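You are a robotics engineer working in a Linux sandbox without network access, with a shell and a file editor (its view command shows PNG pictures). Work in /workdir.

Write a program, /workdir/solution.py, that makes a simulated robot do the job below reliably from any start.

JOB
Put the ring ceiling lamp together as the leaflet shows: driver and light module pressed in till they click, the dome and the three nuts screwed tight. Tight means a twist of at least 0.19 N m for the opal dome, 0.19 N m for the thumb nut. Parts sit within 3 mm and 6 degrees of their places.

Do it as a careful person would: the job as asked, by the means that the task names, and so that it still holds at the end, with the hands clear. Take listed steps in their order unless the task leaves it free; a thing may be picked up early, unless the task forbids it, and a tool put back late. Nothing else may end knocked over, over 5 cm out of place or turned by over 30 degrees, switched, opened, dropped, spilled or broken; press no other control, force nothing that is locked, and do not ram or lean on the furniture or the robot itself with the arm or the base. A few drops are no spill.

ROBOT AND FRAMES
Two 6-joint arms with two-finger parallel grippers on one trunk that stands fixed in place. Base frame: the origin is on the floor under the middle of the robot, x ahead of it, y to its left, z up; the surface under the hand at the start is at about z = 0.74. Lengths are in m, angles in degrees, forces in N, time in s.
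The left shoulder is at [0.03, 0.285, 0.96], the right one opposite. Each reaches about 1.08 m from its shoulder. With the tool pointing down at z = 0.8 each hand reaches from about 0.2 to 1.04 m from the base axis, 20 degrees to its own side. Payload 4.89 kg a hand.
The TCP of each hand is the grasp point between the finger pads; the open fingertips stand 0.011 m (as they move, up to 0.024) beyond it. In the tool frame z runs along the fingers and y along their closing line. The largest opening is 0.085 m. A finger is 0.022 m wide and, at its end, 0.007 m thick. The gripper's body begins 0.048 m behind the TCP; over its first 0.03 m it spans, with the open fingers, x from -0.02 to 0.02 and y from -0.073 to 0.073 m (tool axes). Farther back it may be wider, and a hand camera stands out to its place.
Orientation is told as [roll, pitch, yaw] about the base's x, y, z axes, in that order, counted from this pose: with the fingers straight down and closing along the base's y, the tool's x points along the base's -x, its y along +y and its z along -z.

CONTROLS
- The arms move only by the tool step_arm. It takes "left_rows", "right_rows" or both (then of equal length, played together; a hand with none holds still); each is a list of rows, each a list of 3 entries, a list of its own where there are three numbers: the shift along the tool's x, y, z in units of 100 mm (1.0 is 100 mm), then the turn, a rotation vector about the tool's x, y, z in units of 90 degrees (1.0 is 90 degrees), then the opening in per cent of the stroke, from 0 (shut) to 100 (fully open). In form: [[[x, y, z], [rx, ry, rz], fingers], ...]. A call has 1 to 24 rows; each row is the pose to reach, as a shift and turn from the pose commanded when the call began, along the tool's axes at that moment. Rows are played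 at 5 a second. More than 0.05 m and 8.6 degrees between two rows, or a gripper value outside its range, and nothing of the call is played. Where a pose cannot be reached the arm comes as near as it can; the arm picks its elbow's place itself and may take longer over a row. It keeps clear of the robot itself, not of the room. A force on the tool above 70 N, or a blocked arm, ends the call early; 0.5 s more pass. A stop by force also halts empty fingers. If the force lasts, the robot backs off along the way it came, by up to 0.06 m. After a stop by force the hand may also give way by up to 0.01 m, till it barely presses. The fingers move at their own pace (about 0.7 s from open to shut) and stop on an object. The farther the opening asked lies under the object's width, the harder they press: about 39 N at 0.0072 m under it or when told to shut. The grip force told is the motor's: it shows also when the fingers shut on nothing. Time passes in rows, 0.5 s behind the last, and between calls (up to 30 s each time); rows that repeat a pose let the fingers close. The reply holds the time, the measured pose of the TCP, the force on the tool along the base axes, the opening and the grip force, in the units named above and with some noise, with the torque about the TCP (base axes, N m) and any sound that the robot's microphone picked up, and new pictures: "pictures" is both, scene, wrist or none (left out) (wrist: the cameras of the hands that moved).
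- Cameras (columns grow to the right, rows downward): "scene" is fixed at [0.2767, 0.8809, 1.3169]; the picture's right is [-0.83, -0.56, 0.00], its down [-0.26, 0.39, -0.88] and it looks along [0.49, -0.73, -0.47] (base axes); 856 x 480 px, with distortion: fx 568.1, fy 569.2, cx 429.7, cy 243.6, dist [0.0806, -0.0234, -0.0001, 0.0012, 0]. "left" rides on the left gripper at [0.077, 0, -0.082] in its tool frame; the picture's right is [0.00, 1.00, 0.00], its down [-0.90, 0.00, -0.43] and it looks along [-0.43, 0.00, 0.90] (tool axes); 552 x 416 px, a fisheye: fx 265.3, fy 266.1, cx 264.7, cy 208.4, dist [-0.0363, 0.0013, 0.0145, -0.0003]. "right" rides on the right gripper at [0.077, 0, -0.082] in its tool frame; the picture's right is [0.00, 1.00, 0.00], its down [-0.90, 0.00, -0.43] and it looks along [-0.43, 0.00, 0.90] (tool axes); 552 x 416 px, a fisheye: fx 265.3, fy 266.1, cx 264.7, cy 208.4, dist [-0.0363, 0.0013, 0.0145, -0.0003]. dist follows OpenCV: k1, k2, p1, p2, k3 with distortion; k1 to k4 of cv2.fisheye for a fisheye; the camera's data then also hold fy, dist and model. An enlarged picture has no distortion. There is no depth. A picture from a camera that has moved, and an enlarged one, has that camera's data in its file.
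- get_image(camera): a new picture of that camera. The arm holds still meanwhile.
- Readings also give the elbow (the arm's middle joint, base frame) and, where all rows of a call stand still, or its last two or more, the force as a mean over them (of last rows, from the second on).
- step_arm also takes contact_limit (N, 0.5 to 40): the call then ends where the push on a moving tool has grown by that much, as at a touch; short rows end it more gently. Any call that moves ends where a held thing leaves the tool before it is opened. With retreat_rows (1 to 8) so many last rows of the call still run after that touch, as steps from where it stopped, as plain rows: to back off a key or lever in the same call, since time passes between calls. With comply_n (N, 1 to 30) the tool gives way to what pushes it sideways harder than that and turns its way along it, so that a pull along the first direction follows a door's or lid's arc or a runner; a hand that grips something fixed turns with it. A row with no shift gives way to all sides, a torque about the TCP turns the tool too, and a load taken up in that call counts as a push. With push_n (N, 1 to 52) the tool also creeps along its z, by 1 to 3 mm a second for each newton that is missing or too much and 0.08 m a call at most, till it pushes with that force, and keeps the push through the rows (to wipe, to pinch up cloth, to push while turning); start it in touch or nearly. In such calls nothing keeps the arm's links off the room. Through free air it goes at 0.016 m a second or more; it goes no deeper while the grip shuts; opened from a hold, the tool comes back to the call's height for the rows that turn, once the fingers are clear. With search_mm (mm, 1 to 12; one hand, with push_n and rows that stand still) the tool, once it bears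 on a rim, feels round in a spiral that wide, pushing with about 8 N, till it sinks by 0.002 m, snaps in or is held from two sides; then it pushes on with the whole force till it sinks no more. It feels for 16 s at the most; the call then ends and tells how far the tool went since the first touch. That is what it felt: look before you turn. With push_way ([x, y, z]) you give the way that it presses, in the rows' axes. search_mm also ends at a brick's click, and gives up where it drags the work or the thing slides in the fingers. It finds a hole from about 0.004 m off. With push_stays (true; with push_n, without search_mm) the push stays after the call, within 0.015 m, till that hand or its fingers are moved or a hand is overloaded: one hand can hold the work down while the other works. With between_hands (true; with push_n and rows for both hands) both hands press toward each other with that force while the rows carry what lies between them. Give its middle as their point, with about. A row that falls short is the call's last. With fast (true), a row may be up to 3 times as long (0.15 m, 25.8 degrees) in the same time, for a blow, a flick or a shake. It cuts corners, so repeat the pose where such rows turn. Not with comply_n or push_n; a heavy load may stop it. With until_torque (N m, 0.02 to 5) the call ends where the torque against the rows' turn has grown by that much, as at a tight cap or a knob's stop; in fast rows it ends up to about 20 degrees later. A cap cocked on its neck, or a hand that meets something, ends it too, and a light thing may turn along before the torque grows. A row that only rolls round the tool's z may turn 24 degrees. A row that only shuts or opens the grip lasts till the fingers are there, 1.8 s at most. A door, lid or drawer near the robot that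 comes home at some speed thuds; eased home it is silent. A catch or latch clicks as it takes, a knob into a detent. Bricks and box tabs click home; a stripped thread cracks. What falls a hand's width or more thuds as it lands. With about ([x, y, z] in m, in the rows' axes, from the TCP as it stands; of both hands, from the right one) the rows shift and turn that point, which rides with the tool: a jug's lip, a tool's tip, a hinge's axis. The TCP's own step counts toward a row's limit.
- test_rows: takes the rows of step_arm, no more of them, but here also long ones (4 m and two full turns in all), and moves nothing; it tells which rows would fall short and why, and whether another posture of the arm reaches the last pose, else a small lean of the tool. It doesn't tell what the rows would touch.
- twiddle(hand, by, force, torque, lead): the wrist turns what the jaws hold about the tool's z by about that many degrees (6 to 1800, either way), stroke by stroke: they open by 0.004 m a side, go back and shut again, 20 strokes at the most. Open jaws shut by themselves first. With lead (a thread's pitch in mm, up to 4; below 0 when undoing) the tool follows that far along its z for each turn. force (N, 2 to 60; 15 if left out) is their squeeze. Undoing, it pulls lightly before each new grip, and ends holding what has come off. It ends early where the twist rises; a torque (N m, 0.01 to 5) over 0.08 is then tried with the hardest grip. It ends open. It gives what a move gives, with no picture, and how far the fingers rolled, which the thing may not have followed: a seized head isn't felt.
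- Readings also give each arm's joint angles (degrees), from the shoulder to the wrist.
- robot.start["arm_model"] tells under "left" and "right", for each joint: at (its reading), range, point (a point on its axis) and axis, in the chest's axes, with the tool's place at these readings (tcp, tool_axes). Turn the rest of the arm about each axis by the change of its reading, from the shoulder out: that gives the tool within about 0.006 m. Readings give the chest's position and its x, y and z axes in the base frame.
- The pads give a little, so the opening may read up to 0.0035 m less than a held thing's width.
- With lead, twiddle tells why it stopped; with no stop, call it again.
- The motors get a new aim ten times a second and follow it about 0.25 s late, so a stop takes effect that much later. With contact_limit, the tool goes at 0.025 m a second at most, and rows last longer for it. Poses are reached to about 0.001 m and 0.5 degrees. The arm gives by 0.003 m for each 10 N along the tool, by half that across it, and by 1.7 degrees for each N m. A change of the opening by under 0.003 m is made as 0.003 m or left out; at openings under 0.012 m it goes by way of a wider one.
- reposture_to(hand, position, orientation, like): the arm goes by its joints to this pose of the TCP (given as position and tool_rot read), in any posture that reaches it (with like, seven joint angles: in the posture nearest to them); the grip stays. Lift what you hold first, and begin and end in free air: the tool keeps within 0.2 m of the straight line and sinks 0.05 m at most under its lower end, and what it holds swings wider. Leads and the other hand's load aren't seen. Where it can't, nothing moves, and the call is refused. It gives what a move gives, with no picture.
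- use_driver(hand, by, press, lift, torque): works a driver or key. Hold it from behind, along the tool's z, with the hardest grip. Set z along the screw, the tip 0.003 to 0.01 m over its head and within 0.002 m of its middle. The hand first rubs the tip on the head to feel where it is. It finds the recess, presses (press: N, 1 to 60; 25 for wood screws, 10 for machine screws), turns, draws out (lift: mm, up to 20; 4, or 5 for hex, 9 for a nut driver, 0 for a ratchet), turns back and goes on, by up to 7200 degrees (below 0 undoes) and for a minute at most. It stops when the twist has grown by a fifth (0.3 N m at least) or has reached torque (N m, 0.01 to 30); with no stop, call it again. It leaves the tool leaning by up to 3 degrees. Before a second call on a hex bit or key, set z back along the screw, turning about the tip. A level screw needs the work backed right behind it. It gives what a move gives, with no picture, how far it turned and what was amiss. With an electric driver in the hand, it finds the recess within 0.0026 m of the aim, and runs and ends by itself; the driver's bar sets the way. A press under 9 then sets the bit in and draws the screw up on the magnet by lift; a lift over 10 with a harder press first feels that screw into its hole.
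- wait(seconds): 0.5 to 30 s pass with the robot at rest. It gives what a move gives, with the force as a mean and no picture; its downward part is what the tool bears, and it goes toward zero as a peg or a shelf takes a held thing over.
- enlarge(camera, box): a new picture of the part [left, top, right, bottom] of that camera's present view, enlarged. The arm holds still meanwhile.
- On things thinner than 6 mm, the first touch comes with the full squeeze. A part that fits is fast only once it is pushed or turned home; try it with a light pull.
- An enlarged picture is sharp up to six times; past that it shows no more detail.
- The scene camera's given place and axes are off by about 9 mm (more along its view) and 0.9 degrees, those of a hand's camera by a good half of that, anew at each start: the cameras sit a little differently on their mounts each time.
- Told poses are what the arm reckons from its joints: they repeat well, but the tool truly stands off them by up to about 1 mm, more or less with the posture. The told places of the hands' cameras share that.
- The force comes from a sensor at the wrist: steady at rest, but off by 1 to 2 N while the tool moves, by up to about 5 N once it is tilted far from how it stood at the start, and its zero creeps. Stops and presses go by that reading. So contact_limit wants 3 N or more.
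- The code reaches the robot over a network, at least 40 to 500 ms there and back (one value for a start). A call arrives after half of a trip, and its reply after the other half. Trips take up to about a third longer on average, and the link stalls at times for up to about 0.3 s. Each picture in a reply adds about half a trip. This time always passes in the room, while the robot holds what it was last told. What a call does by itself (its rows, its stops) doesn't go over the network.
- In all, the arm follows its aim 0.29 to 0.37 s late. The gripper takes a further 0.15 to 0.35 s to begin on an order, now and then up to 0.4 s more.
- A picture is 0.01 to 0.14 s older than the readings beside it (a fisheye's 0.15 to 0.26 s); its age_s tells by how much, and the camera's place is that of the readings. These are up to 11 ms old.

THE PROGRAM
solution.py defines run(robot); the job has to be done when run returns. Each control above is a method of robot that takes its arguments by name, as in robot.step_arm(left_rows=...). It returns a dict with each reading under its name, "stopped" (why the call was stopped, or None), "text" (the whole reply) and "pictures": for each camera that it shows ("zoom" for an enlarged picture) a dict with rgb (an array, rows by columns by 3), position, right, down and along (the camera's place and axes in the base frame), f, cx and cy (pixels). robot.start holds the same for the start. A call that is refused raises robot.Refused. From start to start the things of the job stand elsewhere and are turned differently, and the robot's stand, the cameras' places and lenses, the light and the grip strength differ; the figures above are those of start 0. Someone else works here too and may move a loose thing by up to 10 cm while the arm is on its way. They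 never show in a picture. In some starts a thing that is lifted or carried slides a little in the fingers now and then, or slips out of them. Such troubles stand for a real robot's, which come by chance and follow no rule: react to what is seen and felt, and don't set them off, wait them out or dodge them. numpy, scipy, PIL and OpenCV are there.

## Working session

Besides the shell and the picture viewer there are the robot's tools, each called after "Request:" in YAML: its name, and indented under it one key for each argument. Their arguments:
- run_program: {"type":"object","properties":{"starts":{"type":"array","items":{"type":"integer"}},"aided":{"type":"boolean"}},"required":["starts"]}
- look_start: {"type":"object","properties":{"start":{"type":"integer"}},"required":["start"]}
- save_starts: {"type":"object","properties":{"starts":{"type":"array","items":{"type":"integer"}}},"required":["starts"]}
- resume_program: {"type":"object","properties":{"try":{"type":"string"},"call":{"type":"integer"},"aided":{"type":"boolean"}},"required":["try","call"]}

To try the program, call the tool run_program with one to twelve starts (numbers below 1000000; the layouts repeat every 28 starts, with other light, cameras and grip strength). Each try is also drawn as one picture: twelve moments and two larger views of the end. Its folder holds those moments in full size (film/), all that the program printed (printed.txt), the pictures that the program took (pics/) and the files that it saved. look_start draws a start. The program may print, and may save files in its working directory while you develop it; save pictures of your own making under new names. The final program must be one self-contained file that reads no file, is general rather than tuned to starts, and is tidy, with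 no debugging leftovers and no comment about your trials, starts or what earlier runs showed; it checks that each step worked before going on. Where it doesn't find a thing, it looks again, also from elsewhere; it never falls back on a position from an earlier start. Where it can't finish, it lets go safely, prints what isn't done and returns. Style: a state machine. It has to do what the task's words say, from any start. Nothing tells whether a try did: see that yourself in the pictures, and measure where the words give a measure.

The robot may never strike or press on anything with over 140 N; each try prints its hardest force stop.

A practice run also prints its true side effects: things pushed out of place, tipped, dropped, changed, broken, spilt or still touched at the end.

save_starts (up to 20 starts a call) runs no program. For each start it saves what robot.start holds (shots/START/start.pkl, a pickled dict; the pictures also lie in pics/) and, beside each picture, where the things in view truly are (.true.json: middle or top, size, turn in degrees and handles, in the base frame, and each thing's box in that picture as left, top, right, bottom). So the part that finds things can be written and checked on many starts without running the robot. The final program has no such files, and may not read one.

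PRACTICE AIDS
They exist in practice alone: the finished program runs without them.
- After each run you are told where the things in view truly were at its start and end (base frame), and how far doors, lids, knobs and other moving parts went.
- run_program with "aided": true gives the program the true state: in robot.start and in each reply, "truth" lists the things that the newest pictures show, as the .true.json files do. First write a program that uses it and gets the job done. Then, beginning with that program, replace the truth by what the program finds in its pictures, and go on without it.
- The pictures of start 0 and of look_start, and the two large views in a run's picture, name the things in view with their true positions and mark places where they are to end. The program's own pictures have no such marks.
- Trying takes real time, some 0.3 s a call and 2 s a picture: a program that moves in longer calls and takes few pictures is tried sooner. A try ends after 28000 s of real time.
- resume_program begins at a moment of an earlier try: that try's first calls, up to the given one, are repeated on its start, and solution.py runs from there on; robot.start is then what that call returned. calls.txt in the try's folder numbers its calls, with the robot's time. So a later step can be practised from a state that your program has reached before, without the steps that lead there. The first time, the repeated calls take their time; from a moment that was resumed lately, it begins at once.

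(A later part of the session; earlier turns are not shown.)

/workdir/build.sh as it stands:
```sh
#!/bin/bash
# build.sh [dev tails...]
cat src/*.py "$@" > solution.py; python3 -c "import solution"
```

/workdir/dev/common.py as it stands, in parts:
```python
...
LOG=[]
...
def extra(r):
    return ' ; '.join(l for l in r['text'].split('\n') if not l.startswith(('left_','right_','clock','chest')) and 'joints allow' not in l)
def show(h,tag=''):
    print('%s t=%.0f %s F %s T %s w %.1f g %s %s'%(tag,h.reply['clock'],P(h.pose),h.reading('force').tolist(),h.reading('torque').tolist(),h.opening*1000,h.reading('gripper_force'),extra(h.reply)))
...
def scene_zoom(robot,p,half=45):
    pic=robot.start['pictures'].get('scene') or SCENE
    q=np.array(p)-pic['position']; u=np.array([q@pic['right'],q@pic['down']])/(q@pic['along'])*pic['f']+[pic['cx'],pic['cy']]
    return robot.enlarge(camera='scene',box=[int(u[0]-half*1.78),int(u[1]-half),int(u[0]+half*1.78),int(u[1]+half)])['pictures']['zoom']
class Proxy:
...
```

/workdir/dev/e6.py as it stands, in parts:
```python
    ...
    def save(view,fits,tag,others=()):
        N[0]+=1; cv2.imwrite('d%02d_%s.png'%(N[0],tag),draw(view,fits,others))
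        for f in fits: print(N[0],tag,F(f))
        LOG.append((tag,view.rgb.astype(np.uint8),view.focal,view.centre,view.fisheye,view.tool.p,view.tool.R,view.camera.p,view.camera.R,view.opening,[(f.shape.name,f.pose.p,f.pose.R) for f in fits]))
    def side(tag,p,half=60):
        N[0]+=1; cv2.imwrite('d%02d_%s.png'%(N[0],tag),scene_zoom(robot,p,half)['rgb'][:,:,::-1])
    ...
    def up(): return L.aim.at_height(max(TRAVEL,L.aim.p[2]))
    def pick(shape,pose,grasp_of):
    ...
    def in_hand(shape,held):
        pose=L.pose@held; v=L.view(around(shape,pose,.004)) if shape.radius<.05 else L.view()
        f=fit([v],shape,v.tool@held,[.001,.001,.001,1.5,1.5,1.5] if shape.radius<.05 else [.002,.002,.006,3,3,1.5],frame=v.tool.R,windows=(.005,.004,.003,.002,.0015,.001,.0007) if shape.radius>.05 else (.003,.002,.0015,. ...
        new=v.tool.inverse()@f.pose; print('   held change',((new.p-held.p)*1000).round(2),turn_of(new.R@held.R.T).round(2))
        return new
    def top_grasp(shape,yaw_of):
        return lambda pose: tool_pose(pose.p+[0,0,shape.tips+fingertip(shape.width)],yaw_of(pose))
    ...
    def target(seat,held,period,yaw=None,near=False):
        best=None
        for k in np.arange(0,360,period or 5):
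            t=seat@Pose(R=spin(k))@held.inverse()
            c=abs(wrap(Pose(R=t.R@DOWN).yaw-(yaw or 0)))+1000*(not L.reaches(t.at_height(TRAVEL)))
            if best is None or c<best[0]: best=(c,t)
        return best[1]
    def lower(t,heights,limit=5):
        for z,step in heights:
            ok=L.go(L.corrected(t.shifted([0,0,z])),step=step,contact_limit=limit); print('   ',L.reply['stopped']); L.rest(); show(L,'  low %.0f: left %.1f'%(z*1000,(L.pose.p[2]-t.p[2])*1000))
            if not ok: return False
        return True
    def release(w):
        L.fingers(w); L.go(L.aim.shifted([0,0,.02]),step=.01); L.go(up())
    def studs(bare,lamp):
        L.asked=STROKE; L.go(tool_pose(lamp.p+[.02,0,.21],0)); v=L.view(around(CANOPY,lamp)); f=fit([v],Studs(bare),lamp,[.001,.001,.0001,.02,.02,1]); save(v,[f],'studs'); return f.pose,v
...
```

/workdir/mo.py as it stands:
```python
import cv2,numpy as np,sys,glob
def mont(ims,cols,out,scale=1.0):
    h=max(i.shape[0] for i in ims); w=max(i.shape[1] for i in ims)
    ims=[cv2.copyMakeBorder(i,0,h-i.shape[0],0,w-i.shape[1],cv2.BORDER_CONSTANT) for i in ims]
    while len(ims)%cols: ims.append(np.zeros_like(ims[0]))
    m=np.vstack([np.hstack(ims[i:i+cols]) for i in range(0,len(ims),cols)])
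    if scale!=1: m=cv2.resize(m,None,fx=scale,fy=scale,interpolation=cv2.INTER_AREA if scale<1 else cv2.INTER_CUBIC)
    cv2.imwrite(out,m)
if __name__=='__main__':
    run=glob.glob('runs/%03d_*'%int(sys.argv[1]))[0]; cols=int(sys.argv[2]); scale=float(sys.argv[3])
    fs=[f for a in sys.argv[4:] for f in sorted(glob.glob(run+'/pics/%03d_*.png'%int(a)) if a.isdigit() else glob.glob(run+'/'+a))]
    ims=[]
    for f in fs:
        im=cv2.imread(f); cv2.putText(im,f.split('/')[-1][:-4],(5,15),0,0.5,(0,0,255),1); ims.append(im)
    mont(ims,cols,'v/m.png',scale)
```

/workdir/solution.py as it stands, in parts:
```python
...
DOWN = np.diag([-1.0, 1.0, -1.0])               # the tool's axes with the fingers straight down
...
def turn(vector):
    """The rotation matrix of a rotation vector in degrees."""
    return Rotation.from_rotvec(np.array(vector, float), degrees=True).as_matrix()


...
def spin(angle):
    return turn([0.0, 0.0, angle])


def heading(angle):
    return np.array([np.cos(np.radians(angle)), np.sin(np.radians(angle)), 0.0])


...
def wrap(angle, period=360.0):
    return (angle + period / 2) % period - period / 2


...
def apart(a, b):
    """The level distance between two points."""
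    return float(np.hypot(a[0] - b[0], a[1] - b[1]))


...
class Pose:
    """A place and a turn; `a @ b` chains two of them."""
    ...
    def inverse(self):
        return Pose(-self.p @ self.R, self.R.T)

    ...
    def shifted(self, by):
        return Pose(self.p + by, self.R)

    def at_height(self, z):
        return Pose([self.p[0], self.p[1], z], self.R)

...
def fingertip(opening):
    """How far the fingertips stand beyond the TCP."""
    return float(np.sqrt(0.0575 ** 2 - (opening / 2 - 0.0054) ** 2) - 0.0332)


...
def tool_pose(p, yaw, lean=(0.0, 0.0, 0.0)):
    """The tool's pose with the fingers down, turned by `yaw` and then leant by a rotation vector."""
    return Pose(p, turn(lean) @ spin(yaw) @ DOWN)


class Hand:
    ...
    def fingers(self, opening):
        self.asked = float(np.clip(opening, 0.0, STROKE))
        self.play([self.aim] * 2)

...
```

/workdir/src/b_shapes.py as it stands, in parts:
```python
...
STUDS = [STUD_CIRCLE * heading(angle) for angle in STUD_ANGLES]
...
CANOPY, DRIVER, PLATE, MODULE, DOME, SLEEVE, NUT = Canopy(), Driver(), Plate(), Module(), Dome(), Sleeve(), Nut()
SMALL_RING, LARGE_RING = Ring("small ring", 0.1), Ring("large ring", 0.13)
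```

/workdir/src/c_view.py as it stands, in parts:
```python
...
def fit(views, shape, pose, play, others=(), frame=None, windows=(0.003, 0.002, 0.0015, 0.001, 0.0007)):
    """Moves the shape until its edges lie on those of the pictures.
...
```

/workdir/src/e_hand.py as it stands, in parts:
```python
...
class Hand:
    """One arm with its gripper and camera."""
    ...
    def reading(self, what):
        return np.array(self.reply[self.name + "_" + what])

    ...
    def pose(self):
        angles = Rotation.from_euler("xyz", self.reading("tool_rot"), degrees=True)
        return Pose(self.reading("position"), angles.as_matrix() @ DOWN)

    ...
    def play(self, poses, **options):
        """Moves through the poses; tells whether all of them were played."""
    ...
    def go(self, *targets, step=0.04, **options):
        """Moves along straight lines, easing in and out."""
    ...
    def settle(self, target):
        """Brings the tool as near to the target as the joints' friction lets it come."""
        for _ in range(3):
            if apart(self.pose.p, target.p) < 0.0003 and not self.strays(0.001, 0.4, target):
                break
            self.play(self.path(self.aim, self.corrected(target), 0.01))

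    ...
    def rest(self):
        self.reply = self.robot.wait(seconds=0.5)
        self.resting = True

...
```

View /workdir/v/m1.png

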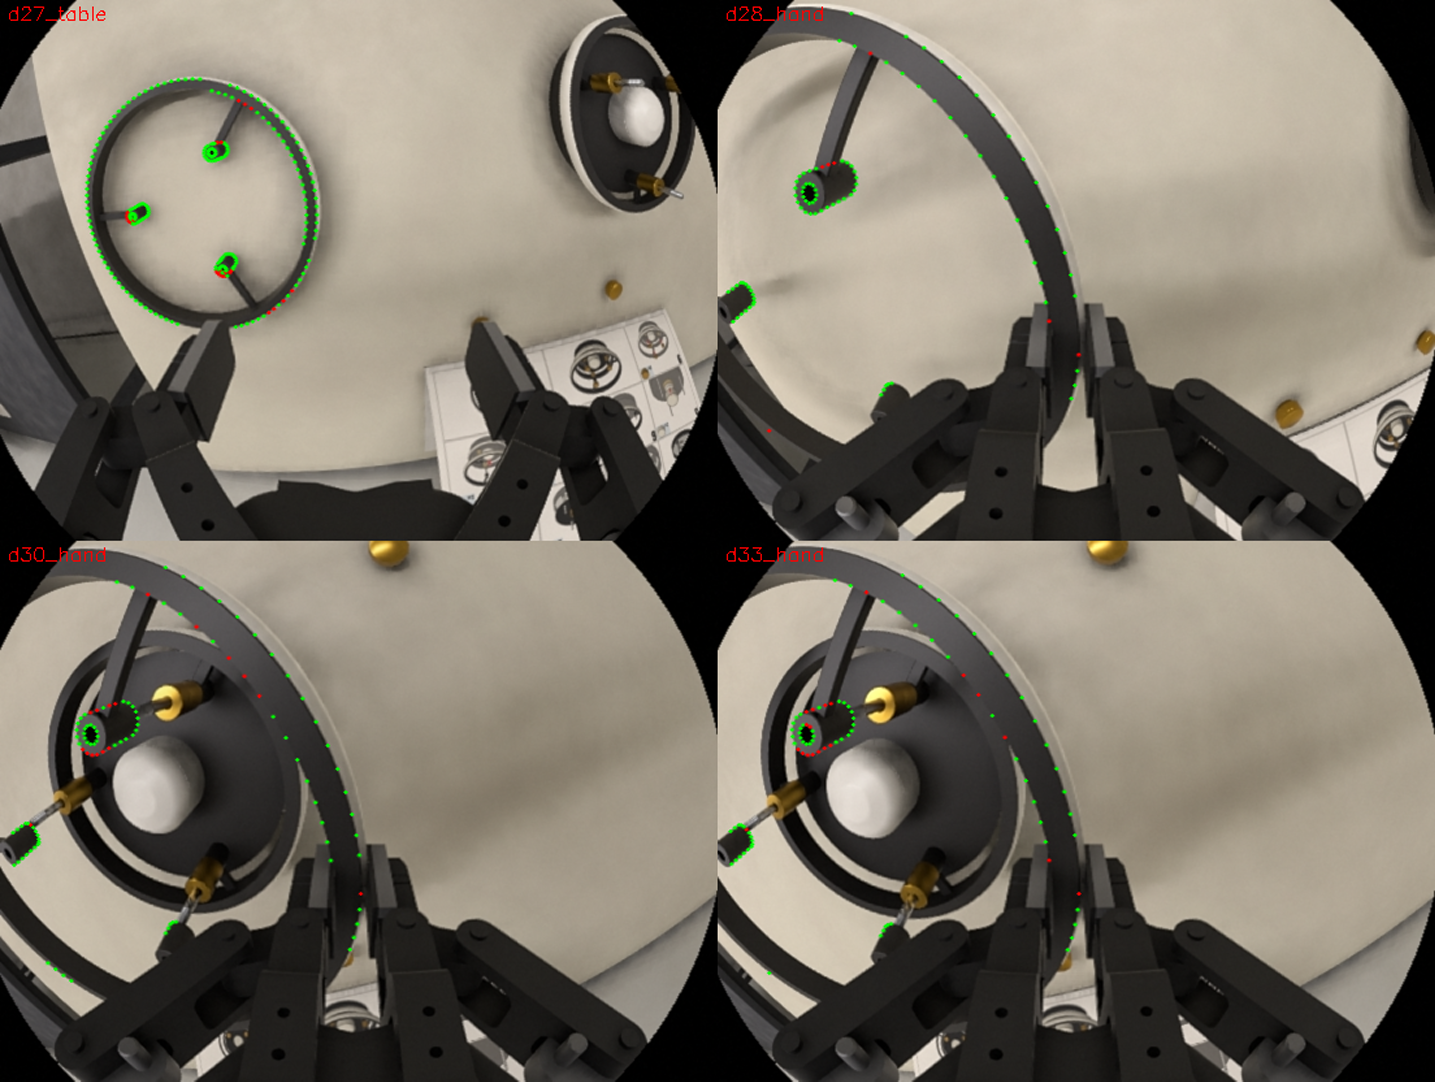

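View /workdir/v/m.png

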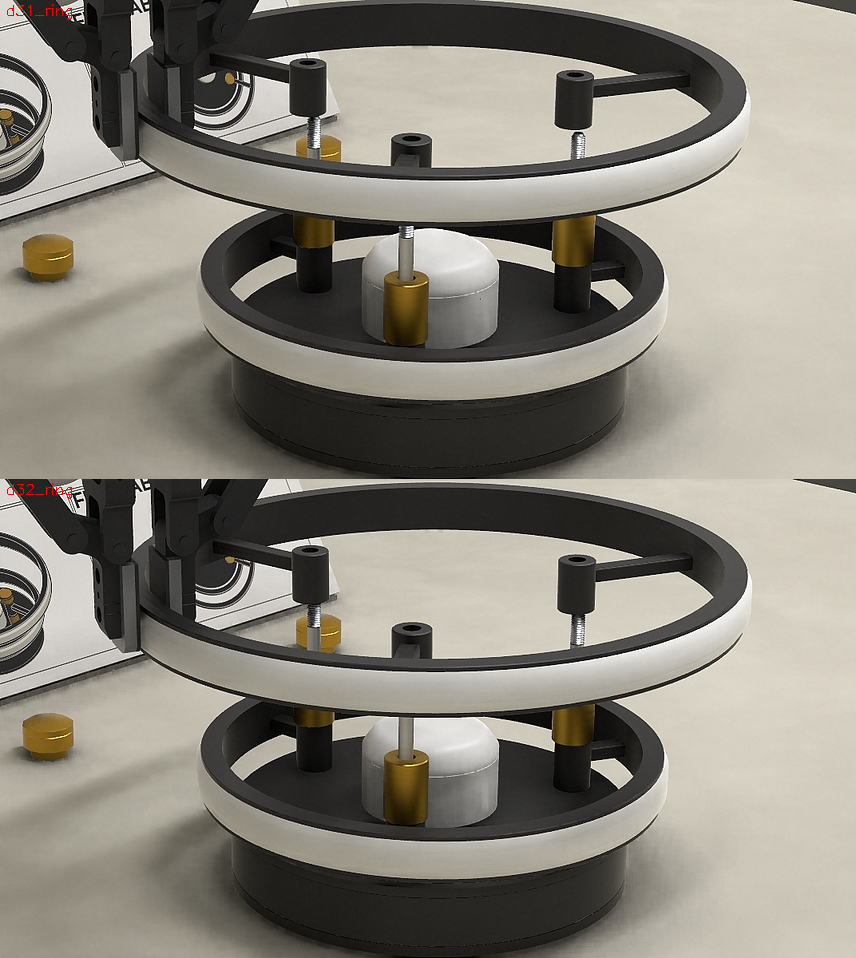

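```bash
cd /workdir && awk '$2>=505' runs/010*/calls.txt | head -14; python3 - <<'EOF'
s=open('dev/e6.py').read()
a=s.index("    try:\n"); 
s=s[:a]+'''    try:
        lamp=Pose([.6767,.14155,.7406],spin(-86.45)); shape=LARGE_RING
        held=in_hand(shape,L.pose.inverse()@Pose([.71446,-.313,.77919],turn([.56,0,0])@spin(167.3)))
        seat=lamp@Pose([0,0,.0803]); t=target(seat,held,120); top=.112-.0803
        L.go(L.aim.shifted([-.03,.03,.1])); print(L.reply['stopped']); L.go(t.at_height(TRAVEL),t.shifted([0,0,top+.012])); print(L.reply['stopped']); held=in_hand(shape,held); t=target(seat,held,120)
        L.go(t.shifted([0,0,top+.005])); L.settle(t.shifted([0,0,top+.005])); held=in_hand(shape,held); side('ring',lamp.p+[0,0,.08])
        ok=lower(t,[(top-.006,.001),(.004,.004),(-.004,.001)]); side('ring',lamp.p+[0,0,.08])
        in_hand(shape,held)
        if ok or L.pose.p[2]-t.p[2]<.004: release(.025)
        else: return
        lamp,v=studs(.103,lamp); save(v,[fit([v],LARGE_RING,lamp@Pose([0,0,.080]),[.001,.001,.003,1,1,1])],'seated')
        for k in range(1):
            held=pick(NUT,T['thumb nut'][k],top_grasp(NUT,lambda p:wrap(p.yaw+15,30)))
            seat=lamp@Pose(STUDS[k]+[0,0,.102]); t=target(seat,held,30,100)
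            L.go(up(),t.at_height(TRAVEL),t.shifted([0,0,.022])); held=in_hand(NUT,held); t=target(seat,held,30,100)
            L.go(t.shifted([0,0,.014])); L.settle(t.shifted([0,0,.014])); in_hand(NUT,held)
            ok=lower(t,[(0,.001)],4); side('nut',lamp.p+[0,0,.08])
        print('STATE',repr((lamp.p.tolist(),lamp.yaw,t.p.tolist())))
    finally:
        pickle.dump(LOG,open('log.pkl','wb'))
'''
open('dev/e6b.py','w').write(s)
EOF
./build.sh dev/common.py dev/e6b.py
```

```text
358 506.2 s step_arm
359 508.1 s step_arm
360 509.2 s wait
361 509.3 s get_image
362 510.9 s step_arm
363 512.0 s wait
364 512.1 s get_image
365 515.9 s step_arm
366 516.8 s step_arm
367 517.9 s step_arm
368 518.8 s step_arm
369 519.9 s wait
370 520.0 s get_image
371 520.2 s enlarge
```

Request:
resume_program:
  try: "010_start3"
  call: 361
  aided: true

```text
start 3: the program ran to its end; ended at 573 s after 52 calls; force stops 0; side effects: ringlamp nut1 is still touched; picture: runs/011_start3/film.png
truly, at the start (base frame, m): lamp canopy middle [0.677, 0.142, 0.796], turned -86.0 degrees; cover plate middle [0.847, 0.341, 0.748], turned -93.0 degrees; small light ring middle [0.595, 0.546, 0.754], turned -67.0 degrees; large light ring middle [0.717, -0.311, 0.754], turned 168.0 degrees; spacer sleeve middle [0.509, 0.385, 0.753], turned 99.0 degrees; spacer sleeve middle [0.622, -0.05, 0.753], turned -118.0 degrees; spacer sleeve middle [0.667, 0.281, 0.753], turned 61.0 degrees; lamp driver middle [0.498, 0.289, 0.75], turned 139.0 degrees; light module middle [0.843, 0.183, 0.752], turned -4.0 degrees; opal dome middle [0.833, -0.022, 0.76], turned -125.0 degrees; thumb nut middle [0.606, 0.341, 0.749], turned 164.0 degrees; thumb nut middle [0.899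, 0.167, 0.749], turned -149.0 degrees; thumb nut middle [0.908, -0.033, 0.749], turned 117.0 degrees
truly, at the end (base frame, m): lamp canopy middle [0.677, 0.142, 0.796], turned -86.0 degrees; cover plate middle [0.677, 0.141, 0.776], turned -87.0 degrees; small light ring middle [0.677, 0.141, 0.786], turned 34.0 degrees; large light ring middle [0.677, 0.142, 0.834], turned 154.0 degrees; spacer sleeve middle [0.743, 0.146, 0.807], turned 104.0 degrees; spacer sleeve middle [0.64, 0.196, 0.807], turned -169.0 degrees; spacer sleeve middle [0.648, 0.083, 0.807], turned 129.0 degrees; opal dome middle [0.677, 0.142, 0.793], turned 74.0 degrees; thumb nut middle [0.743, 0.147, 0.857], turned -86.0 degrees; thumb nut middle [0.899, 0.167, 0.749], turned -149.0 degrees; thumb nut middle [0.908, -0.033, 0.749], turned 117.0 degrees; leaflet middle [1.059, 0.104, 0.873], turned -92.0 degrees
8 ([731.4, 253.5, 879.9] | lean [-0.81, 0.17] yaw -25.80) F [0.3, -0.1, -2.9] T [0.31, -0.08, 0.0] w 11.2 g 42.9 
    None
  low 4: left 4.2 t=531 ([732.0, 253.8, 858.2] | lean [-0.71, -0.32] yaw -25.80) F [-0.5, -0.3, -2.1] T [0.26, -0.1, 0.04] w 11.2 g 42.9 
    stopped in row 9 (left hand): the force on the tool changed by as much as was asked; the commanded pose now lies on the row's line, as far along as the tool got
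  low -4: left -1.1 t=534 ([732.0, 254.1, 852.9] | lean [-0.89, -0.01] yaw -25.80) F [-0.5, -0.3, -1.6] T [0.19, -0.09, 0.02] w 11.2 g 43.1 
6 hand large ring ([676.66, 141.88, 821.02] | lean [-0.39, 0.13] yaw 153.41) share 0.69 n 101 sd [0.17, 0.2, 0.34, 0.26, 0.35, 0.18]
   held change [ 0.1  -0.01 -0.66] [0.23 0.08 0.04]
7 studs studs ([676.79, 141.3, 740.62] | lean [0.0, 0.0] yaw -86.37) share 1.00 n 70 sd [0.08, 0.1, 0.09, 0.02, 0.02, 0.07]
8 seated large ring ([677.28, 141.27, 820.03] | lean [-0.36, -0.29] yaw -86.57) share 0.43 n 121 sd [0.12, 0.11, 0.36, 0.43, 0.36, 0.1]
9 table nut ([606.82, 339.87, 740.87] | lean [-0.0, 0.0] yaw 164.03) share 0.99 n 72 sd [0.09, 0.05, 0.19, 0.05, 0.05, 1.08]
at t=555 ([606.9, 340.1, 770.4] | lean [-0.3, 0.21] yaw -1.00) F [0.0, -0.3, -0.4] T [0.05, 0.02, -0.01] w 42.8 g 0.1 
shut t=557 ([607.0, 340.0, 770.4] | lean [-0.3, 0.21] yaw -1.00) F [0.1, -0.8, -0.4] T [0.09, 0.02, -0.01] w 24.9 g 42.8 
lifted t=560 ([607.2, 340.0, 810.5] | lean [-0.3, 0.21] yaw -1.00) F [0.1, 0.0, -1.4] T [0.0, 0.03, -0.02] w 24.9 g 42.5 
10 hand nut ([606.38, 340.07, 782.44] | lean [-0.26, -1.12] yaw 164.15) share 0.93 n 45 sd [0.35, 0.19, 0.34, 1.24, 1.14, 1.07]
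   held change [ 0.67  0.21 -1.46] [ 0.19 -1.07 -0.07]
11 hand nut ([743.48, 145.64, 865.66] | lean [-0.27, -0.52] yaw -86.38) share 0.98 n 45 sd [0.33, 0.18, 0.33, 1.23, 1.1, 1.05]
   held change [ 0.17  0.01 -0.29] [-0.02 -0.04  0.09]
12 hand nut ([742.73, 145.26, 856.78] | lean [-0.14, 0.22] yaw -86.35) share 1.00 n 45 sd [0.33, 0.18, 0.32, 1.22, 1.09, 1.05]
   held change [ 0.02 -0.01 -0.03] [ 0.03 -0.04  0.01]
    stopped in row 8 (left hand): the force on the tool changed by as much as was asked; the commanded pose now lies on the row's line, as far along as the tool got
  low 0: left 7.9 t=572 ([742.5, 147.1, 878.3] | lean [-1.3, -0.23] yaw 108.60) F [0.4, 0.3, -0.2] T [-0.01, 0.08, 0.01] w 24.9 g 42.7 
STATE ([0.6767877435176674, 0.1412983637353382, 0.7406154206588457], -86.37187842450693, [0.7425246447547285, 0.14701746301904797, 0.8703635430387575])
```

```bash
cd /workdir && cat runs/011*/printed.txt | cut -c1-200 | head -24; tail -2 runs/011*/calls.txt; python3 mo.py 11 2 .8 'd*ring.png' 'd*nut.png' 'd*studs.png'
```

```text
1 hand large ring ([714.5, -313.02, 779.15] | lean [0.56, -0.05] yaw 167.32) share 0.93 n 100 sd [0.15, 0.19, 0.3, 0.23, 0.33, 0.15]
   held change [0.1  0.01 0.12] [-0.06  0.02  0.03]
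None
None
2 hand large ring ([677.26, 141.48, 862.73] | lean [0.16, -0.01] yaw 153.44) share 0.81 n 103 sd [0.15, 0.18, 0.29, 0.24, 0.3, 0.17]
   held change [-0.02  0.07  0.59] [-0.26  0.11 -0.08]
3 hand large ring ([678.27, 141.1, 856.67] | lean [0.11, -0.3] yaw 153.89) share 0.79 n 102 sd [0.15, 0.19, 0.3, 0.25, 0.3, 0.18]
   held change [0.05 0.07 0.12] [-0.11 -0.01  0.06]
    None
  low 26: left 25.9 t=528 ([731.4, 253.5, 879.9] | lean [-0.81, 0.17] yaw -25.80) F [0.3, -0.1, -2.9] T [0.31, -0.08, 0.0] w 11.2 g 42.9 
    None
  low 4: left 4.2 t=531 ([732.0, 253.8, 858.2] | lean [-0.71, -0.32] yaw -25.80) F [-0.5, -0.3, -2.1] T [0.26, -0.1, 0.04] w 11.2 g 42.9 
    stopped in row 9 (left hand): the force on the tool changed by as much as was asked; the commanded pose now lies on the row's line, as far along as the tool got
  low -4: left -1.1 t=534 ([732.0, 254.1, 852.9] | lean [-0.89, -0.01] yaw -25.80) F [-0.5, -0.3, -1.6] T [0.19, -0.09, 0.02] w 11.2 g 43.1 
6 hand large ring ([676.66, 141.88, 821.02] | lean [-0.39, 0.13] yaw 153.41) share 0.69 n 101 sd [0.17, 0.2, 0.34, 0.26, 0.35, 0.18]
   held change [ 0.1  -0.01 -0.66] [0.23 0.08 0.04]
7 studs studs ([676.79, 141.3, 740.62] | lean [0.0, 0.0] yaw -86.37) share 1.00 n 70 sd [0.08, 0.1, 0.09, 0.02, 0.02, 0.07]
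8 seated large ring ([677.28, 141.27, 820.03] | lean [-0.36, -0.29] yaw -86.57) share 0.43 n 121 sd [0.12, 0.11, 0.36, 0.43, 0.36, 0.1]
9 table nut ([606.82, 339.87, 740.87] | lean [-0.0, 0.0] yaw 164.03) share 0.99 n 72 sd [0.09, 0.05, 0.19, 0.05, 0.05, 1.08]
at t=555 ([606.9, 340.1, 770.4] | lean [-0.3, 0.21] yaw -1.00) F [0.0, -0.3, -0.4] T [0.05, 0.02, -0.01] w 42.8 g 0.1 
shut t=557 ([607.0, 340.0, 770.4] | lean [-0.3, 0.21] yaw -1.00) F [0.1, -0.8, -0.4] T [0.09, 0.02, -0.01] w 24.9 g 42.8 
lifted t=560 ([607.2, 340.0, 810.5] | lean [-0.3, 0.21] yaw -1.00) F [0.1, 0.0, -1.4] T [0.0, 0.03, -0.02] w 24.9 g 42.5 
10 hand nut ([606.38, 340.07, 782.44] | lean [-0.26, -1.12] yaw 164.15) share 0.93 n 45 sd [0.35, 0.19, 0.34, 1.24, 1.14, 1.07]
   held change [ 0.67  0.21 -1.46] [ 0.19 -1.07 -0.07]
412 572.4 s wait
413 572.5 s enlarge
```

View /workdir/v/m.png

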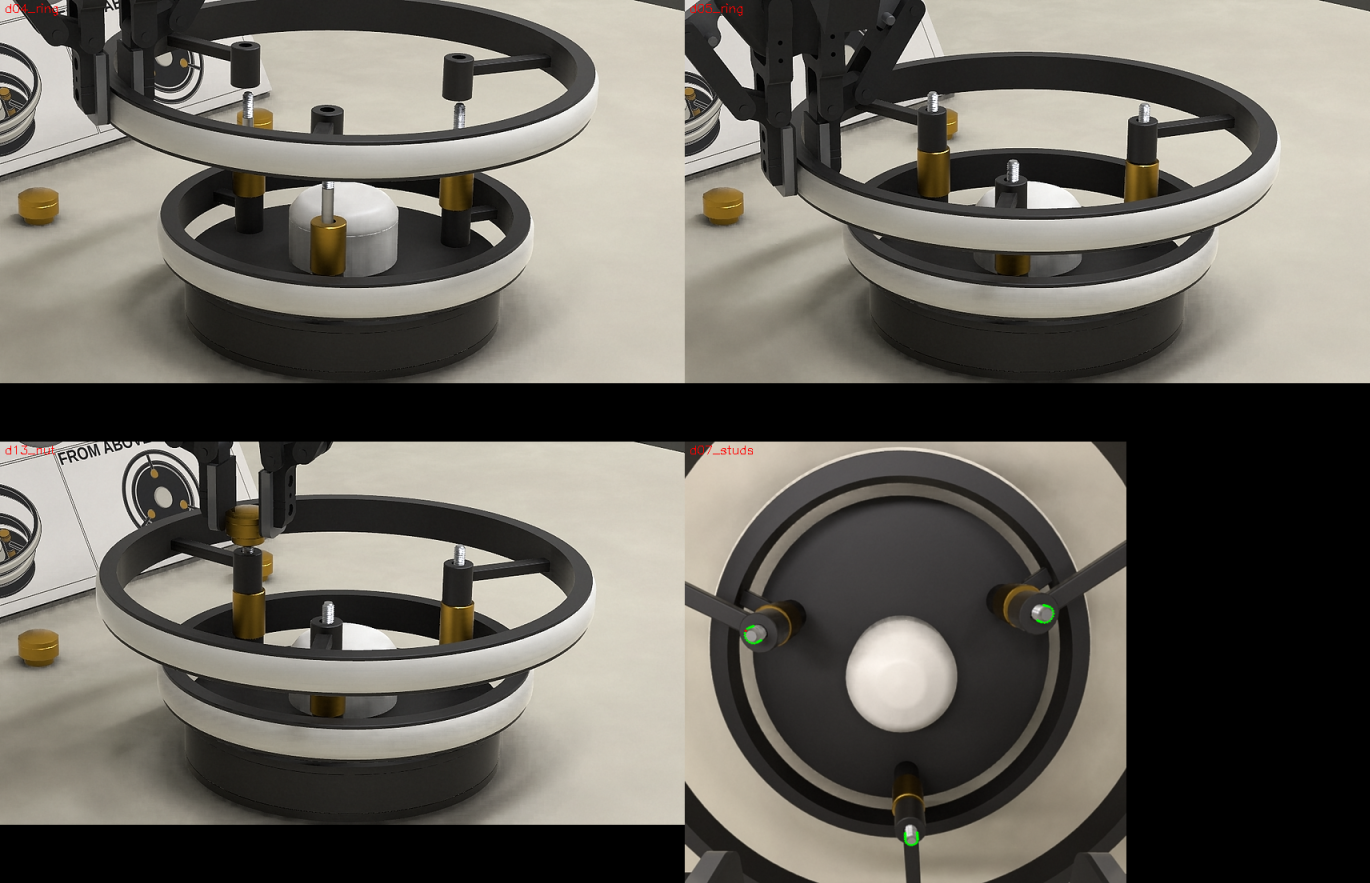

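```bash
cd /workdir && cat > dev/e5.py <<'EOF'
def run(robot):
    robot=Proxy(robot,3)
    L=Hand(robot,'left'); L.rest(); L.aim=L.pose; L.asked=0
    lamp=Pose([0.67663,0.14168,0.74067],spin(-86.3))
    def side(tag,p): cv2.imwrite('d_%s.png'%tag,scene_zoom(robot,p,30)['rgb'][:,:,::-1])
    def sh(tag): print(tag,'t %.0f'%L.reply['clock'],(L.pose.p*1000).round(1),'yaw %.1f'%(Pose(R=L.pose.R@DOWN).yaw),L.reading('force').tolist(),L.reading('torque').tolist(),L.opening,extra(L.reply)[-90:] if L.reply['stopped'] or 'heard' in L.reply['text'] else '')
    p=L.pose.p; side('a',p)
    total=0
    for stroke in range(1):
        for k in range(4):
            L.play([L.aim@Pose(R=spin(20*j)) for j in (1,2,3)],push_n=4,until_torque=.15); L.aim=L.aim.at_height(L.pose.p[2]); total+=60; sh('%.0f'%total)
    side('b',p)
    for k in range(3):
        L.reply=robot.twiddle(hand='left',by=1800,lead=1.5,torque=.33); print(extra(L.reply)); sh('tw'); side('c%d'%k,p)
        if L.reply['stopped'] or 'tight' in L.reply['text']: break
    print(L.reply['text'])
EOF
./build.sh dev/common.py dev/e5.py
```

```text
(no output)
```

Request:
resume_program:
  try: "011_start3"
  call: 413
  aided: true

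```text
start 3: the program ran to its end; ended at 735 s after 13 calls; force stops 0; side effects: none; picture: runs/012_start3/film.png
truly, at the start (base frame, m): lamp canopy middle [0.677, 0.142, 0.796], turned -86.0 degrees; cover plate middle [0.847, 0.341, 0.748], turned -93.0 degrees; small light ring middle [0.595, 0.546, 0.754], turned -67.0 degrees; large light ring middle [0.717, -0.311, 0.754], turned 168.0 degrees; spacer sleeve middle [0.509, 0.385, 0.753], turned 99.0 degrees; spacer sleeve middle [0.622, -0.05, 0.753], turned -118.0 degrees; spacer sleeve middle [0.667, 0.281, 0.753], turned 61.0 degrees; lamp driver middle [0.498, 0.289, 0.75], turned 139.0 degrees; light module middle [0.843, 0.183, 0.752], turned -4.0 degrees; opal dome middle [0.833, -0.022, 0.76], turned -125.0 degrees; thumb nut middle [0.606, 0.341, 0.749], turned 164.0 degrees; thumb nut middle [0.899, 0.167, 0.749], turned -149.0 degrees; thumb nut middle [0.908, -0.033, 0.749], turned 117.0 degrees
truly, at the end (base frame, m): lamp canopy middle [0.677, 0.142, 0.796], turned -86.0 degrees; cover plate middle [0.677, 0.141, 0.776], turned -87.0 degrees; small light ring middle [0.677, 0.141, 0.786], turned 34.0 degrees; large light ring middle [0.677, 0.142, 0.834], turned 154.0 degrees; spacer sleeve middle [0.743, 0.146, 0.807], turned 104.0 degrees; spacer sleeve middle [0.64, 0.196, 0.807], turned -169.0 degrees; spacer sleeve middle [0.648, 0.083, 0.807], turned 129.0 degrees; opal dome middle [0.677, 0.142, 0.793], turned 74.0 degrees; thumb nut middle [0.743, 0.147, 0.851], turned -121.0 degrees; thumb nut middle [0.899, 0.167, 0.749], turned -149.0 degrees; thumb nut middle [0.908, -0.033, 0.749], turned 117.0 degrees; leaflet middle [1.059, 0.104,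 0.873], turned -92.0 degrees
60 t 575 [743.1 146.9 877.8] yaw 48.6 [2.7, -1.9, 4.0] [0.02, 0.23, 0.02] 0.0249 
120 t 576 [743.3 146.5 877.8] yaw -11.4 [1.8, -2.0, 3.3] [-0.12, 0.1, 0.03] 0.0249 
180 t 578 [742.9 146.  877.4] yaw -71.3 [-0.3, -3.1, 3.3] [-0.13, 0.08, 0.03] 0.0249 
240 t 579 [742.3 146.2 877. ] yaw -131.2 [0.2, -3.2, 1.6] [0.08, 0.19, 0.02] 0.0249 
fingers rolled: 930.0 ; strokes: 6
tw t 644 [743.2 146.6 874.9] yaw -161.5 [-0.1, -0.1, 0.4] [0.01, -0.01, -0.01] 0.0372 
fingers rolled: 900.0 ; strokes: 6
tw t 708 [742.7 146.2 873.3] yaw -161.7 [-0.2, 0.1, -0.7] [-0.03, -0.04, -0.01] 0.0372 
fingers rolled: 110.0 ; strokes: 3 ; stopped: the twist at the wrist rose to the torque asked for
tw t 735 [742.6 146.9 873.6] yaw -57.7 [-0.4, 0.0, -0.5] [-0.01, -0.04, 0.01] 0.0365  rolled: 110.0 ; strokes: 3 ; stopped: the twist at the wrist rose to the torque asked for
clock: 734.7
left_position: [0.7426, 0.1469, 0.8736]
left_tool_rot: [-0.2, -0.5, -57.7]
left_force: [-0.4, 0.0, -0.5]
left_mean force: [-0.31, 0.14, -0.47]
left_torque: [-0.01, -0.04, 0.01]
left_opening: 0.0365
left_gripper_force: 0.0
left_joint angles: [11.1, 39.4, 0.0, 76.8, 116.4, 89.5, -46.6]
left_elbow: [0.3231, 0.3609, 1.2882]
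right_position: [0.4497, -0.5003, 1.0798]
right_tool_rot: [0.0, -0.1, 0.0]
right_force: [0.1, 0.0, 0.1]
right_mean force: [0.14, -0.07, 0.13]
right_torque: [-0.03, 0.0, -0.01]
right_opening: 0.0851
right_gripper_force: 0.2
right_joint angles: [-31.3, -15.7, 0.0, 112.6, 97.0, 90.0, -31.3]
right_elbow: [-0.0341, -0.354, 1.3692]
chest position: [-0.0, -0.0, 0.96]
chest axes: [[1.0, 0.0, 0.0], [0.0, 1.0, 0.0], [0.0, 0.0, 1.0]]
fingers rolled: 110.0
strokes: 3
stopped: the twist at the wrist rose to the torque asked for
```

```bash
cd /workdir && cat runs/012*/printed.txt | cut -c1-600 | head -12; python3 mo.py 12 2 .7 'd_*.png'
```

```text
60 t 575 [743.1 146.9 877.8] yaw 48.6 [2.7, -1.9, 4.0] [0.02, 0.23, 0.02] 0.0249 
120 t 576 [743.3 146.5 877.8] yaw -11.4 [1.8, -2.0, 3.3] [-0.12, 0.1, 0.03] 0.0249 
180 t 578 [742.9 146.  877.4] yaw -71.3 [-0.3, -3.1, 3.3] [-0.13, 0.08, 0.03] 0.0249 
240 t 579 [742.3 146.2 877. ] yaw -131.2 [0.2, -3.2, 1.6] [0.08, 0.19, 0.02] 0.0249 
fingers rolled: 930.0 ; strokes: 6
tw t 644 [743.2 146.6 874.9] yaw -161.5 [-0.1, -0.1, 0.4] [0.01, -0.01, -0.01] 0.0372 
fingers rolled: 900.0 ; strokes: 6
tw t 708 [742.7 146.2 873.3] yaw -161.7 [-0.2, 0.1, -0.7] [-0.03, -0.04, -0.01] 0.0372 
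fingers rolled: 110.0 ; strokes: 3 ; stopped: the twist at the wrist rose to the torque asked for
tw t 735 [742.6 146.9 873.6] yaw -57.7 [-0.4, 0.0, -0.5] [-0.01, -0.04, 0.01] 0.0365  rolled: 110.0 ; strokes: 3 ; stopped: the twist at the wrist rose to the torque asked for
clock: 734.7
left_position: [0.7426, 0.1469, 0.8736]
```

View /workdir/v/m.png

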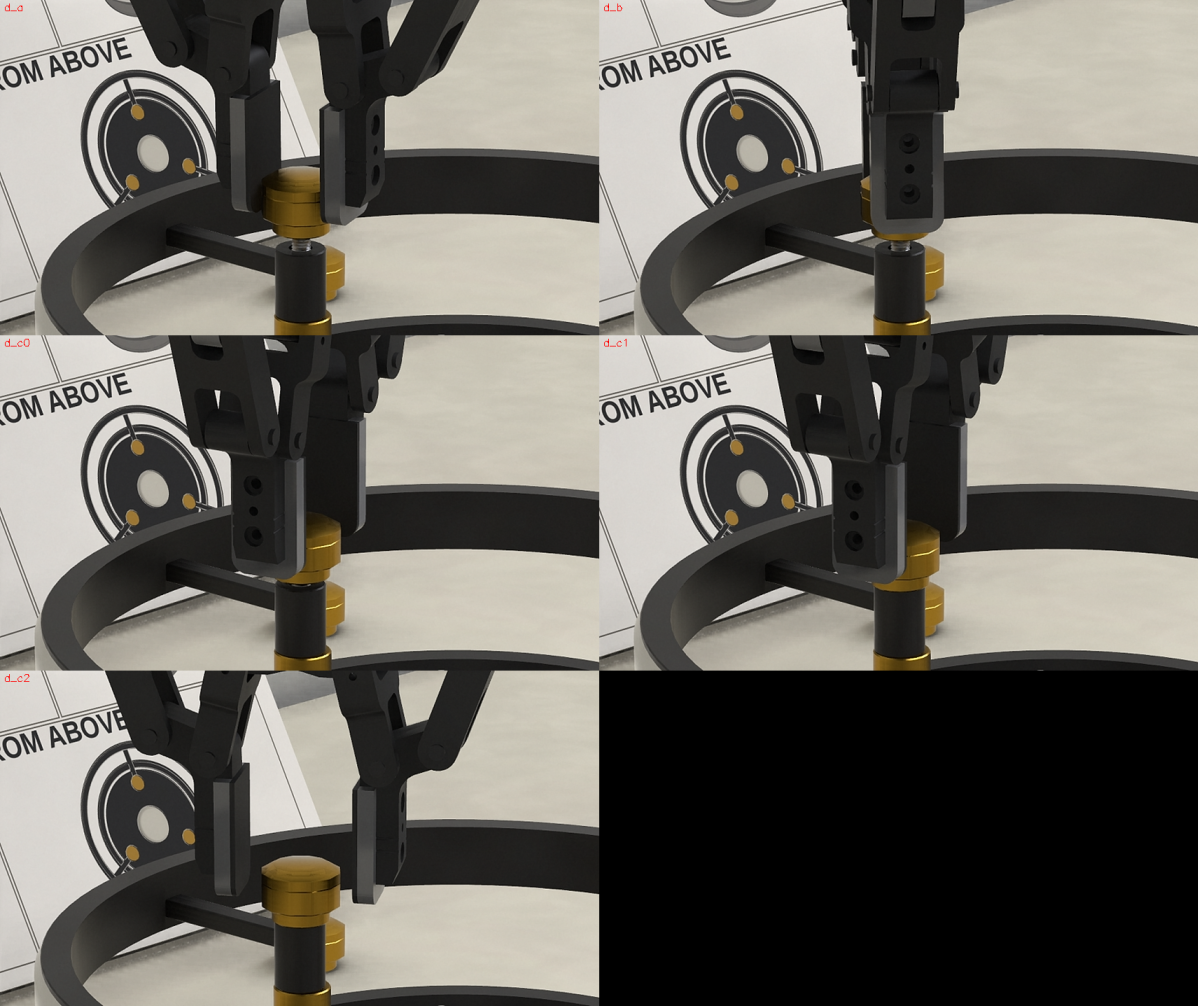

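```bash
cd /workdir
ls -la --time-style=full-iso runs/01[012]*/solution.py runs/01[012]*/film.png; python3 - <<'EOF'
import json,numpy as np
for s in range(14):
    T=json.load(open('shots/%d/pics/000_scene.true.json'%s))['things']
    out=[]
    for t in T:
        c=t['centre']; dl=np.hypot(c[0]-.06,c[1]-.42); dr=np.hypot(c[0]-.06,c[1]+.42)
        if t['name']=='lamp canopy':
            far=max(np.hypot(c[0]+.0662*np.cos(np.radians(t['yaw']+90+120*k))-.06,c[1]+.0662*np.sin(np.radians(t['yaw']+90+120*k))-.42) for k in range(3))
            out.append('CAN(%.2f,%.2f) L%.3f far%.3f'%(c[0],c[1],dl,far))
        elif 'large' in t['name']: out.append('LR(%.2f,%.2f) L%.2f R%.2f'%(c[0],c[1],dl-.125,dr-.125))
        elif dl>.9: out.append('%s(%.2f,%.2f) L%.2f R%.2f'%(t['name'].split()[-1],c[0],c[1],dl,dr))
    print(s,len(T),' | '.join(out))
EOF
cat > dev/e7.py <<'EOF'
def run(robot):
    L=Hand(robot,'left'); Rt=Hand(robot,'right')
    T={}
    for t in robot.start['truth']: T.setdefault(t['name'],[]).append(Pose([*t['centre'][:2],.74],spin(t['yaw'])))
    lamp=T['lamp canopy'][0]
    Rt.go(tool_pose([.45,-.5,1.08],0))
    a=min((lamp.yaw+30+120*k for k in range(3)),key=lambda a:apart(lamp.p+.085*heading(a),L.shoulder))
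    g=tool_pose(lamp.p+.083*heading(a)+[0,0,.011+fingertip(.004)],wrap(a+90,180))
    L.asked=.022; L.go(g.at_height(.92),g.shifted([0,0,.03])); L.go(g,step=.005,contact_limit=6); show(L,'at'); L.fingers(0); show(L,'shut')
    L.go(L.aim.shifted([0,0,.04]),step=.015); L.rest(); show(L,'lifted')
    cv2.imwrite('a.png',scene_zoom(robot,lamp.p+[0,0,.08],60)['rgb'][:,:,::-1])
    e=Pose(lamp.p+[-.0,-.11,.04],spin(45))@Pose(lamp.p+[0,0,.04]).inverse()@L.aim
    L.go(e); L.go(e.shifted([0,0,-.042]),step=.005,contact_limit=6); show(L,'down'); L.fingers(.022); L.go(L.aim.at_height(.95))
EOF
./build.sh dev/common.py dev/e7.py
```

```text
-rw-r--r-- 1 agent agent 1229285 1970-01-01 00:00:00.000000000 +0000 runs/010_start3/film.png
-rw-r--r-- 1 agent agent   42023 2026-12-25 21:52:52.937143535 +0000 runs/010_start3/solution.py
-rw-r--r-- 1 agent agent 1226815 1970-01-01 00:00:00.000000000 +0000 runs/011_start3/film.png
-rw-r--r-- 1 agent agent   41732 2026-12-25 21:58:14.286619032 +0000 runs/011_start3/solution.py
-rw-r--r-- 1 agent agent  888494 1970-01-01 00:00:00.000000000 +0000 runs/012_start3/film.png
-rw-r--r-- 1 agent agent   36907 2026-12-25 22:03:13.075904522 +0000 runs/012_start3/solution.py
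0 13 CAN(0.86,0.10) L0.859 far0.921 | plate(1.03,0.33) L0.97 R1.23 | LR(0.89,-0.32) L0.98 R0.71 | dome(1.03,-0.05) L1.08 R1.04 | nut(0.82,-0.10) L0.92 R0.82
1 13 CAN(0.69,0.14) L0.693 far0.754 | LR(0.69,-0.27) L0.82 R0.53
2 13 CAN(0.87,0.10) L0.869 far0.931 | LR(0.91,-0.25) L0.96 R0.74 | dome(1.00,-0.04) L1.04 R1.01
3 13 CAN(0.68,0.14) L0.677 far0.736 | LR(0.72,-0.31) L0.86 R0.54 | nut(0.91,-0.03) L0.96 R0.93
4 13 CAN(0.80,0.05) L0.830 far0.892 | plate(0.95,0.25) L0.91 R1.12 | LR(0.71,-0.36) L0.89 R0.52 | dome(0.86,-0.11) L0.96 R0.86 | nut(0.98,0.09) L0.97 R1.05
5 13 CAN(0.78,0.03) L0.823 far0.883 | LR(0.83,-0.36) L0.97 R0.65 | sleeve(0.83,-0.09) L0.93 R0.84 | dome(0.95,0.06) L0.96 R1.01 | nut(0.80,-0.14) L0.92 R0.79 | nut(0.95,-0.14) L1.05 R0.94 | nut(0.90,-0.08) L0.98 R0.91
6 13 CAN(0.75,0.17) L0.732 far0.798 | LR(0.68,-0.19) L0.75 R0.54
7 13 CAN(0.77,0.11) L0.770 far0.830 | LR(0.73,-0.30) L0.86 R0.56 | module(0.90,-0.05) L0.96 R0.92 | dome(0.94,0.03) L0.96 R0.99 | nut(0.95,-0.05) L1.01 R0.97 | nut(0.93,-0.15) L1.04 R0.91
8 13 CAN(0.75,0.16) L0.736 far0.798 | LR(0.74,-0.23) L0.82 R0.59 | nut(0.94,0.02) L0.96 R0.98
9 13 CAN(0.76,0.04) L0.796 far0.853 | LR(0.80,-0.34) L0.93 R0.62 | dome(0.95,-0.10) L1.03 R0.94 | nut(0.88,-0.03) L0.94 R0.91
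10 13 CAN(0.70,0.17) L0.687 far0.743 | LR(0.65,-0.26) L0.78 R0.49 | dome(0.89,-0.07) L0.96 R0.91 | nut(0.92,0.11) L0.91 R1.01
11 13 CAN(0.73,0.06) L0.761 far0.822 | LR(0.66,-0.34) L0.84 R0.48 | sleeve(0.84,-0.06) L0.91 R0.86 | driver(0.93,0.05) L0.94 R0.99 | dome(0.92,-0.06) L0.99 R0.93 | nut(0.95,-0.15) L1.05 R0.93
12 13 CAN(0.69,0.15) L0.683 far0.744 | LR(0.70,-0.23) L0.79 R0.54
13 13 CAN(0.76,0.05) L0.794 far0.843 | LR(0.62,-0.29) L0.78 R0.45 | dome(0.84,-0.12) L0.95 R0.84 | nut(0.84,-0.19) L0.99 R0.81
```

Request:
run_program:
  starts: [3]
  aided: true

```text
start 3: the program ran to its end; ended at 24 s after 12 calls; force stops 0; side effects: none; picture: runs/013_start3/film.png
truly, at the start (base frame, m): lamp canopy middle [0.677, 0.142, 0.796], turned -86.0 degrees; cover plate middle [0.847, 0.341, 0.748], turned -93.0 degrees; small light ring middle [0.595, 0.546, 0.754], turned -67.0 degrees; large light ring middle [0.717, -0.311, 0.754], turned 168.0 degrees; spacer sleeve middle [0.509, 0.385, 0.753], turned 99.0 degrees; spacer sleeve middle [0.622, -0.05, 0.753], turned -118.0 degrees; spacer sleeve middle [0.667, 0.281, 0.753], turned 61.0 degrees; lamp driver middle [0.498, 0.289, 0.75], turned 139.0 degrees; light module middle [0.843, 0.183, 0.752], turned -4.0 degrees; opal dome middle [0.833, -0.022, 0.76], turned -125.0 degrees; thumb nut middle [0.606, 0.341, 0.749], turned 164.0 degrees; thumb nut middle [0.899, 0.167, 0.749], turned -149.0 degrees; thumb nut middle [0.908, -0.033, 0.749], turned 117.0 degrees
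truly, at the end (base frame, m): lamp canopy middle [0.675, 0.029, 0.796], turned -41.0 degrees; cover plate middle [0.847, 0.341, 0.748], turned -93.0 degrees; small light ring middle [0.595, 0.546, 0.754], turned -67.0 degrees; large light ring middle [0.717, -0.311, 0.754], turned 168.0 degrees; spacer sleeve middle [0.509, 0.385, 0.753], turned 99.0 degrees; spacer sleeve middle [0.621, -0.05, 0.753], turned -118.0 degrees; spacer sleeve middle [0.667, 0.281, 0.753], turned 61.0 degrees; lamp driver middle [0.498, 0.289, 0.75], turned 139.0 degrees; light module middle [0.843, 0.183, 0.752], turned -4.0 degrees; opal dome middle [0.833, -0.022, 0.76], turned -125.0 degrees; thumb nut middle [0.606, 0.341, 0.749], turned 164.0 degrees; thumb nut middle [0.899, 0.167, 0.749], turned -149.0 degrees; thumb nut middle [0.908, -0.033, 0.749], turned 117.0 degrees
at t=9 ([594.2, 135.8, 775.4] | lean [0.11, -0.09] yaw -85.90) F [-0.1, 0.0, 0.1] T [0.01, -0.01, 0.0] w 21.7 g 0.0 
shut t=11 ([594.7, 135.9, 775.6] | lean [0.01, -0.1] yaw -86.00) F [2.6, 0.3, 0.5] T [-0.08, -0.03, -0.06] w 2.1 g 37.0 
lifted t=14 ([593.5, 136.2, 815.6] | lean [-0.12, 0.29] yaw -85.90) F [0.5, -0.2, -10.4] T [-0.03, 0.56, -0.01] w 5.1 g 41.1 
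down t=19 ([622.6, -31.5, 789.5] | lean [-0.08, 0.07] yaw -40.80) F [0.2, 0.1, -7.3] T [-0.36, 0.32, 0.01] w 2.9 g 39.0 stopped in row 8 (left hand): the force on the tool changed by as much as was asked; the commanded pose now lies on the row's line, as far along as the tool got
```

```bash
cd /workdir; python3 mo.py 13 1 .8 a.png
```

```text
(no output)
```

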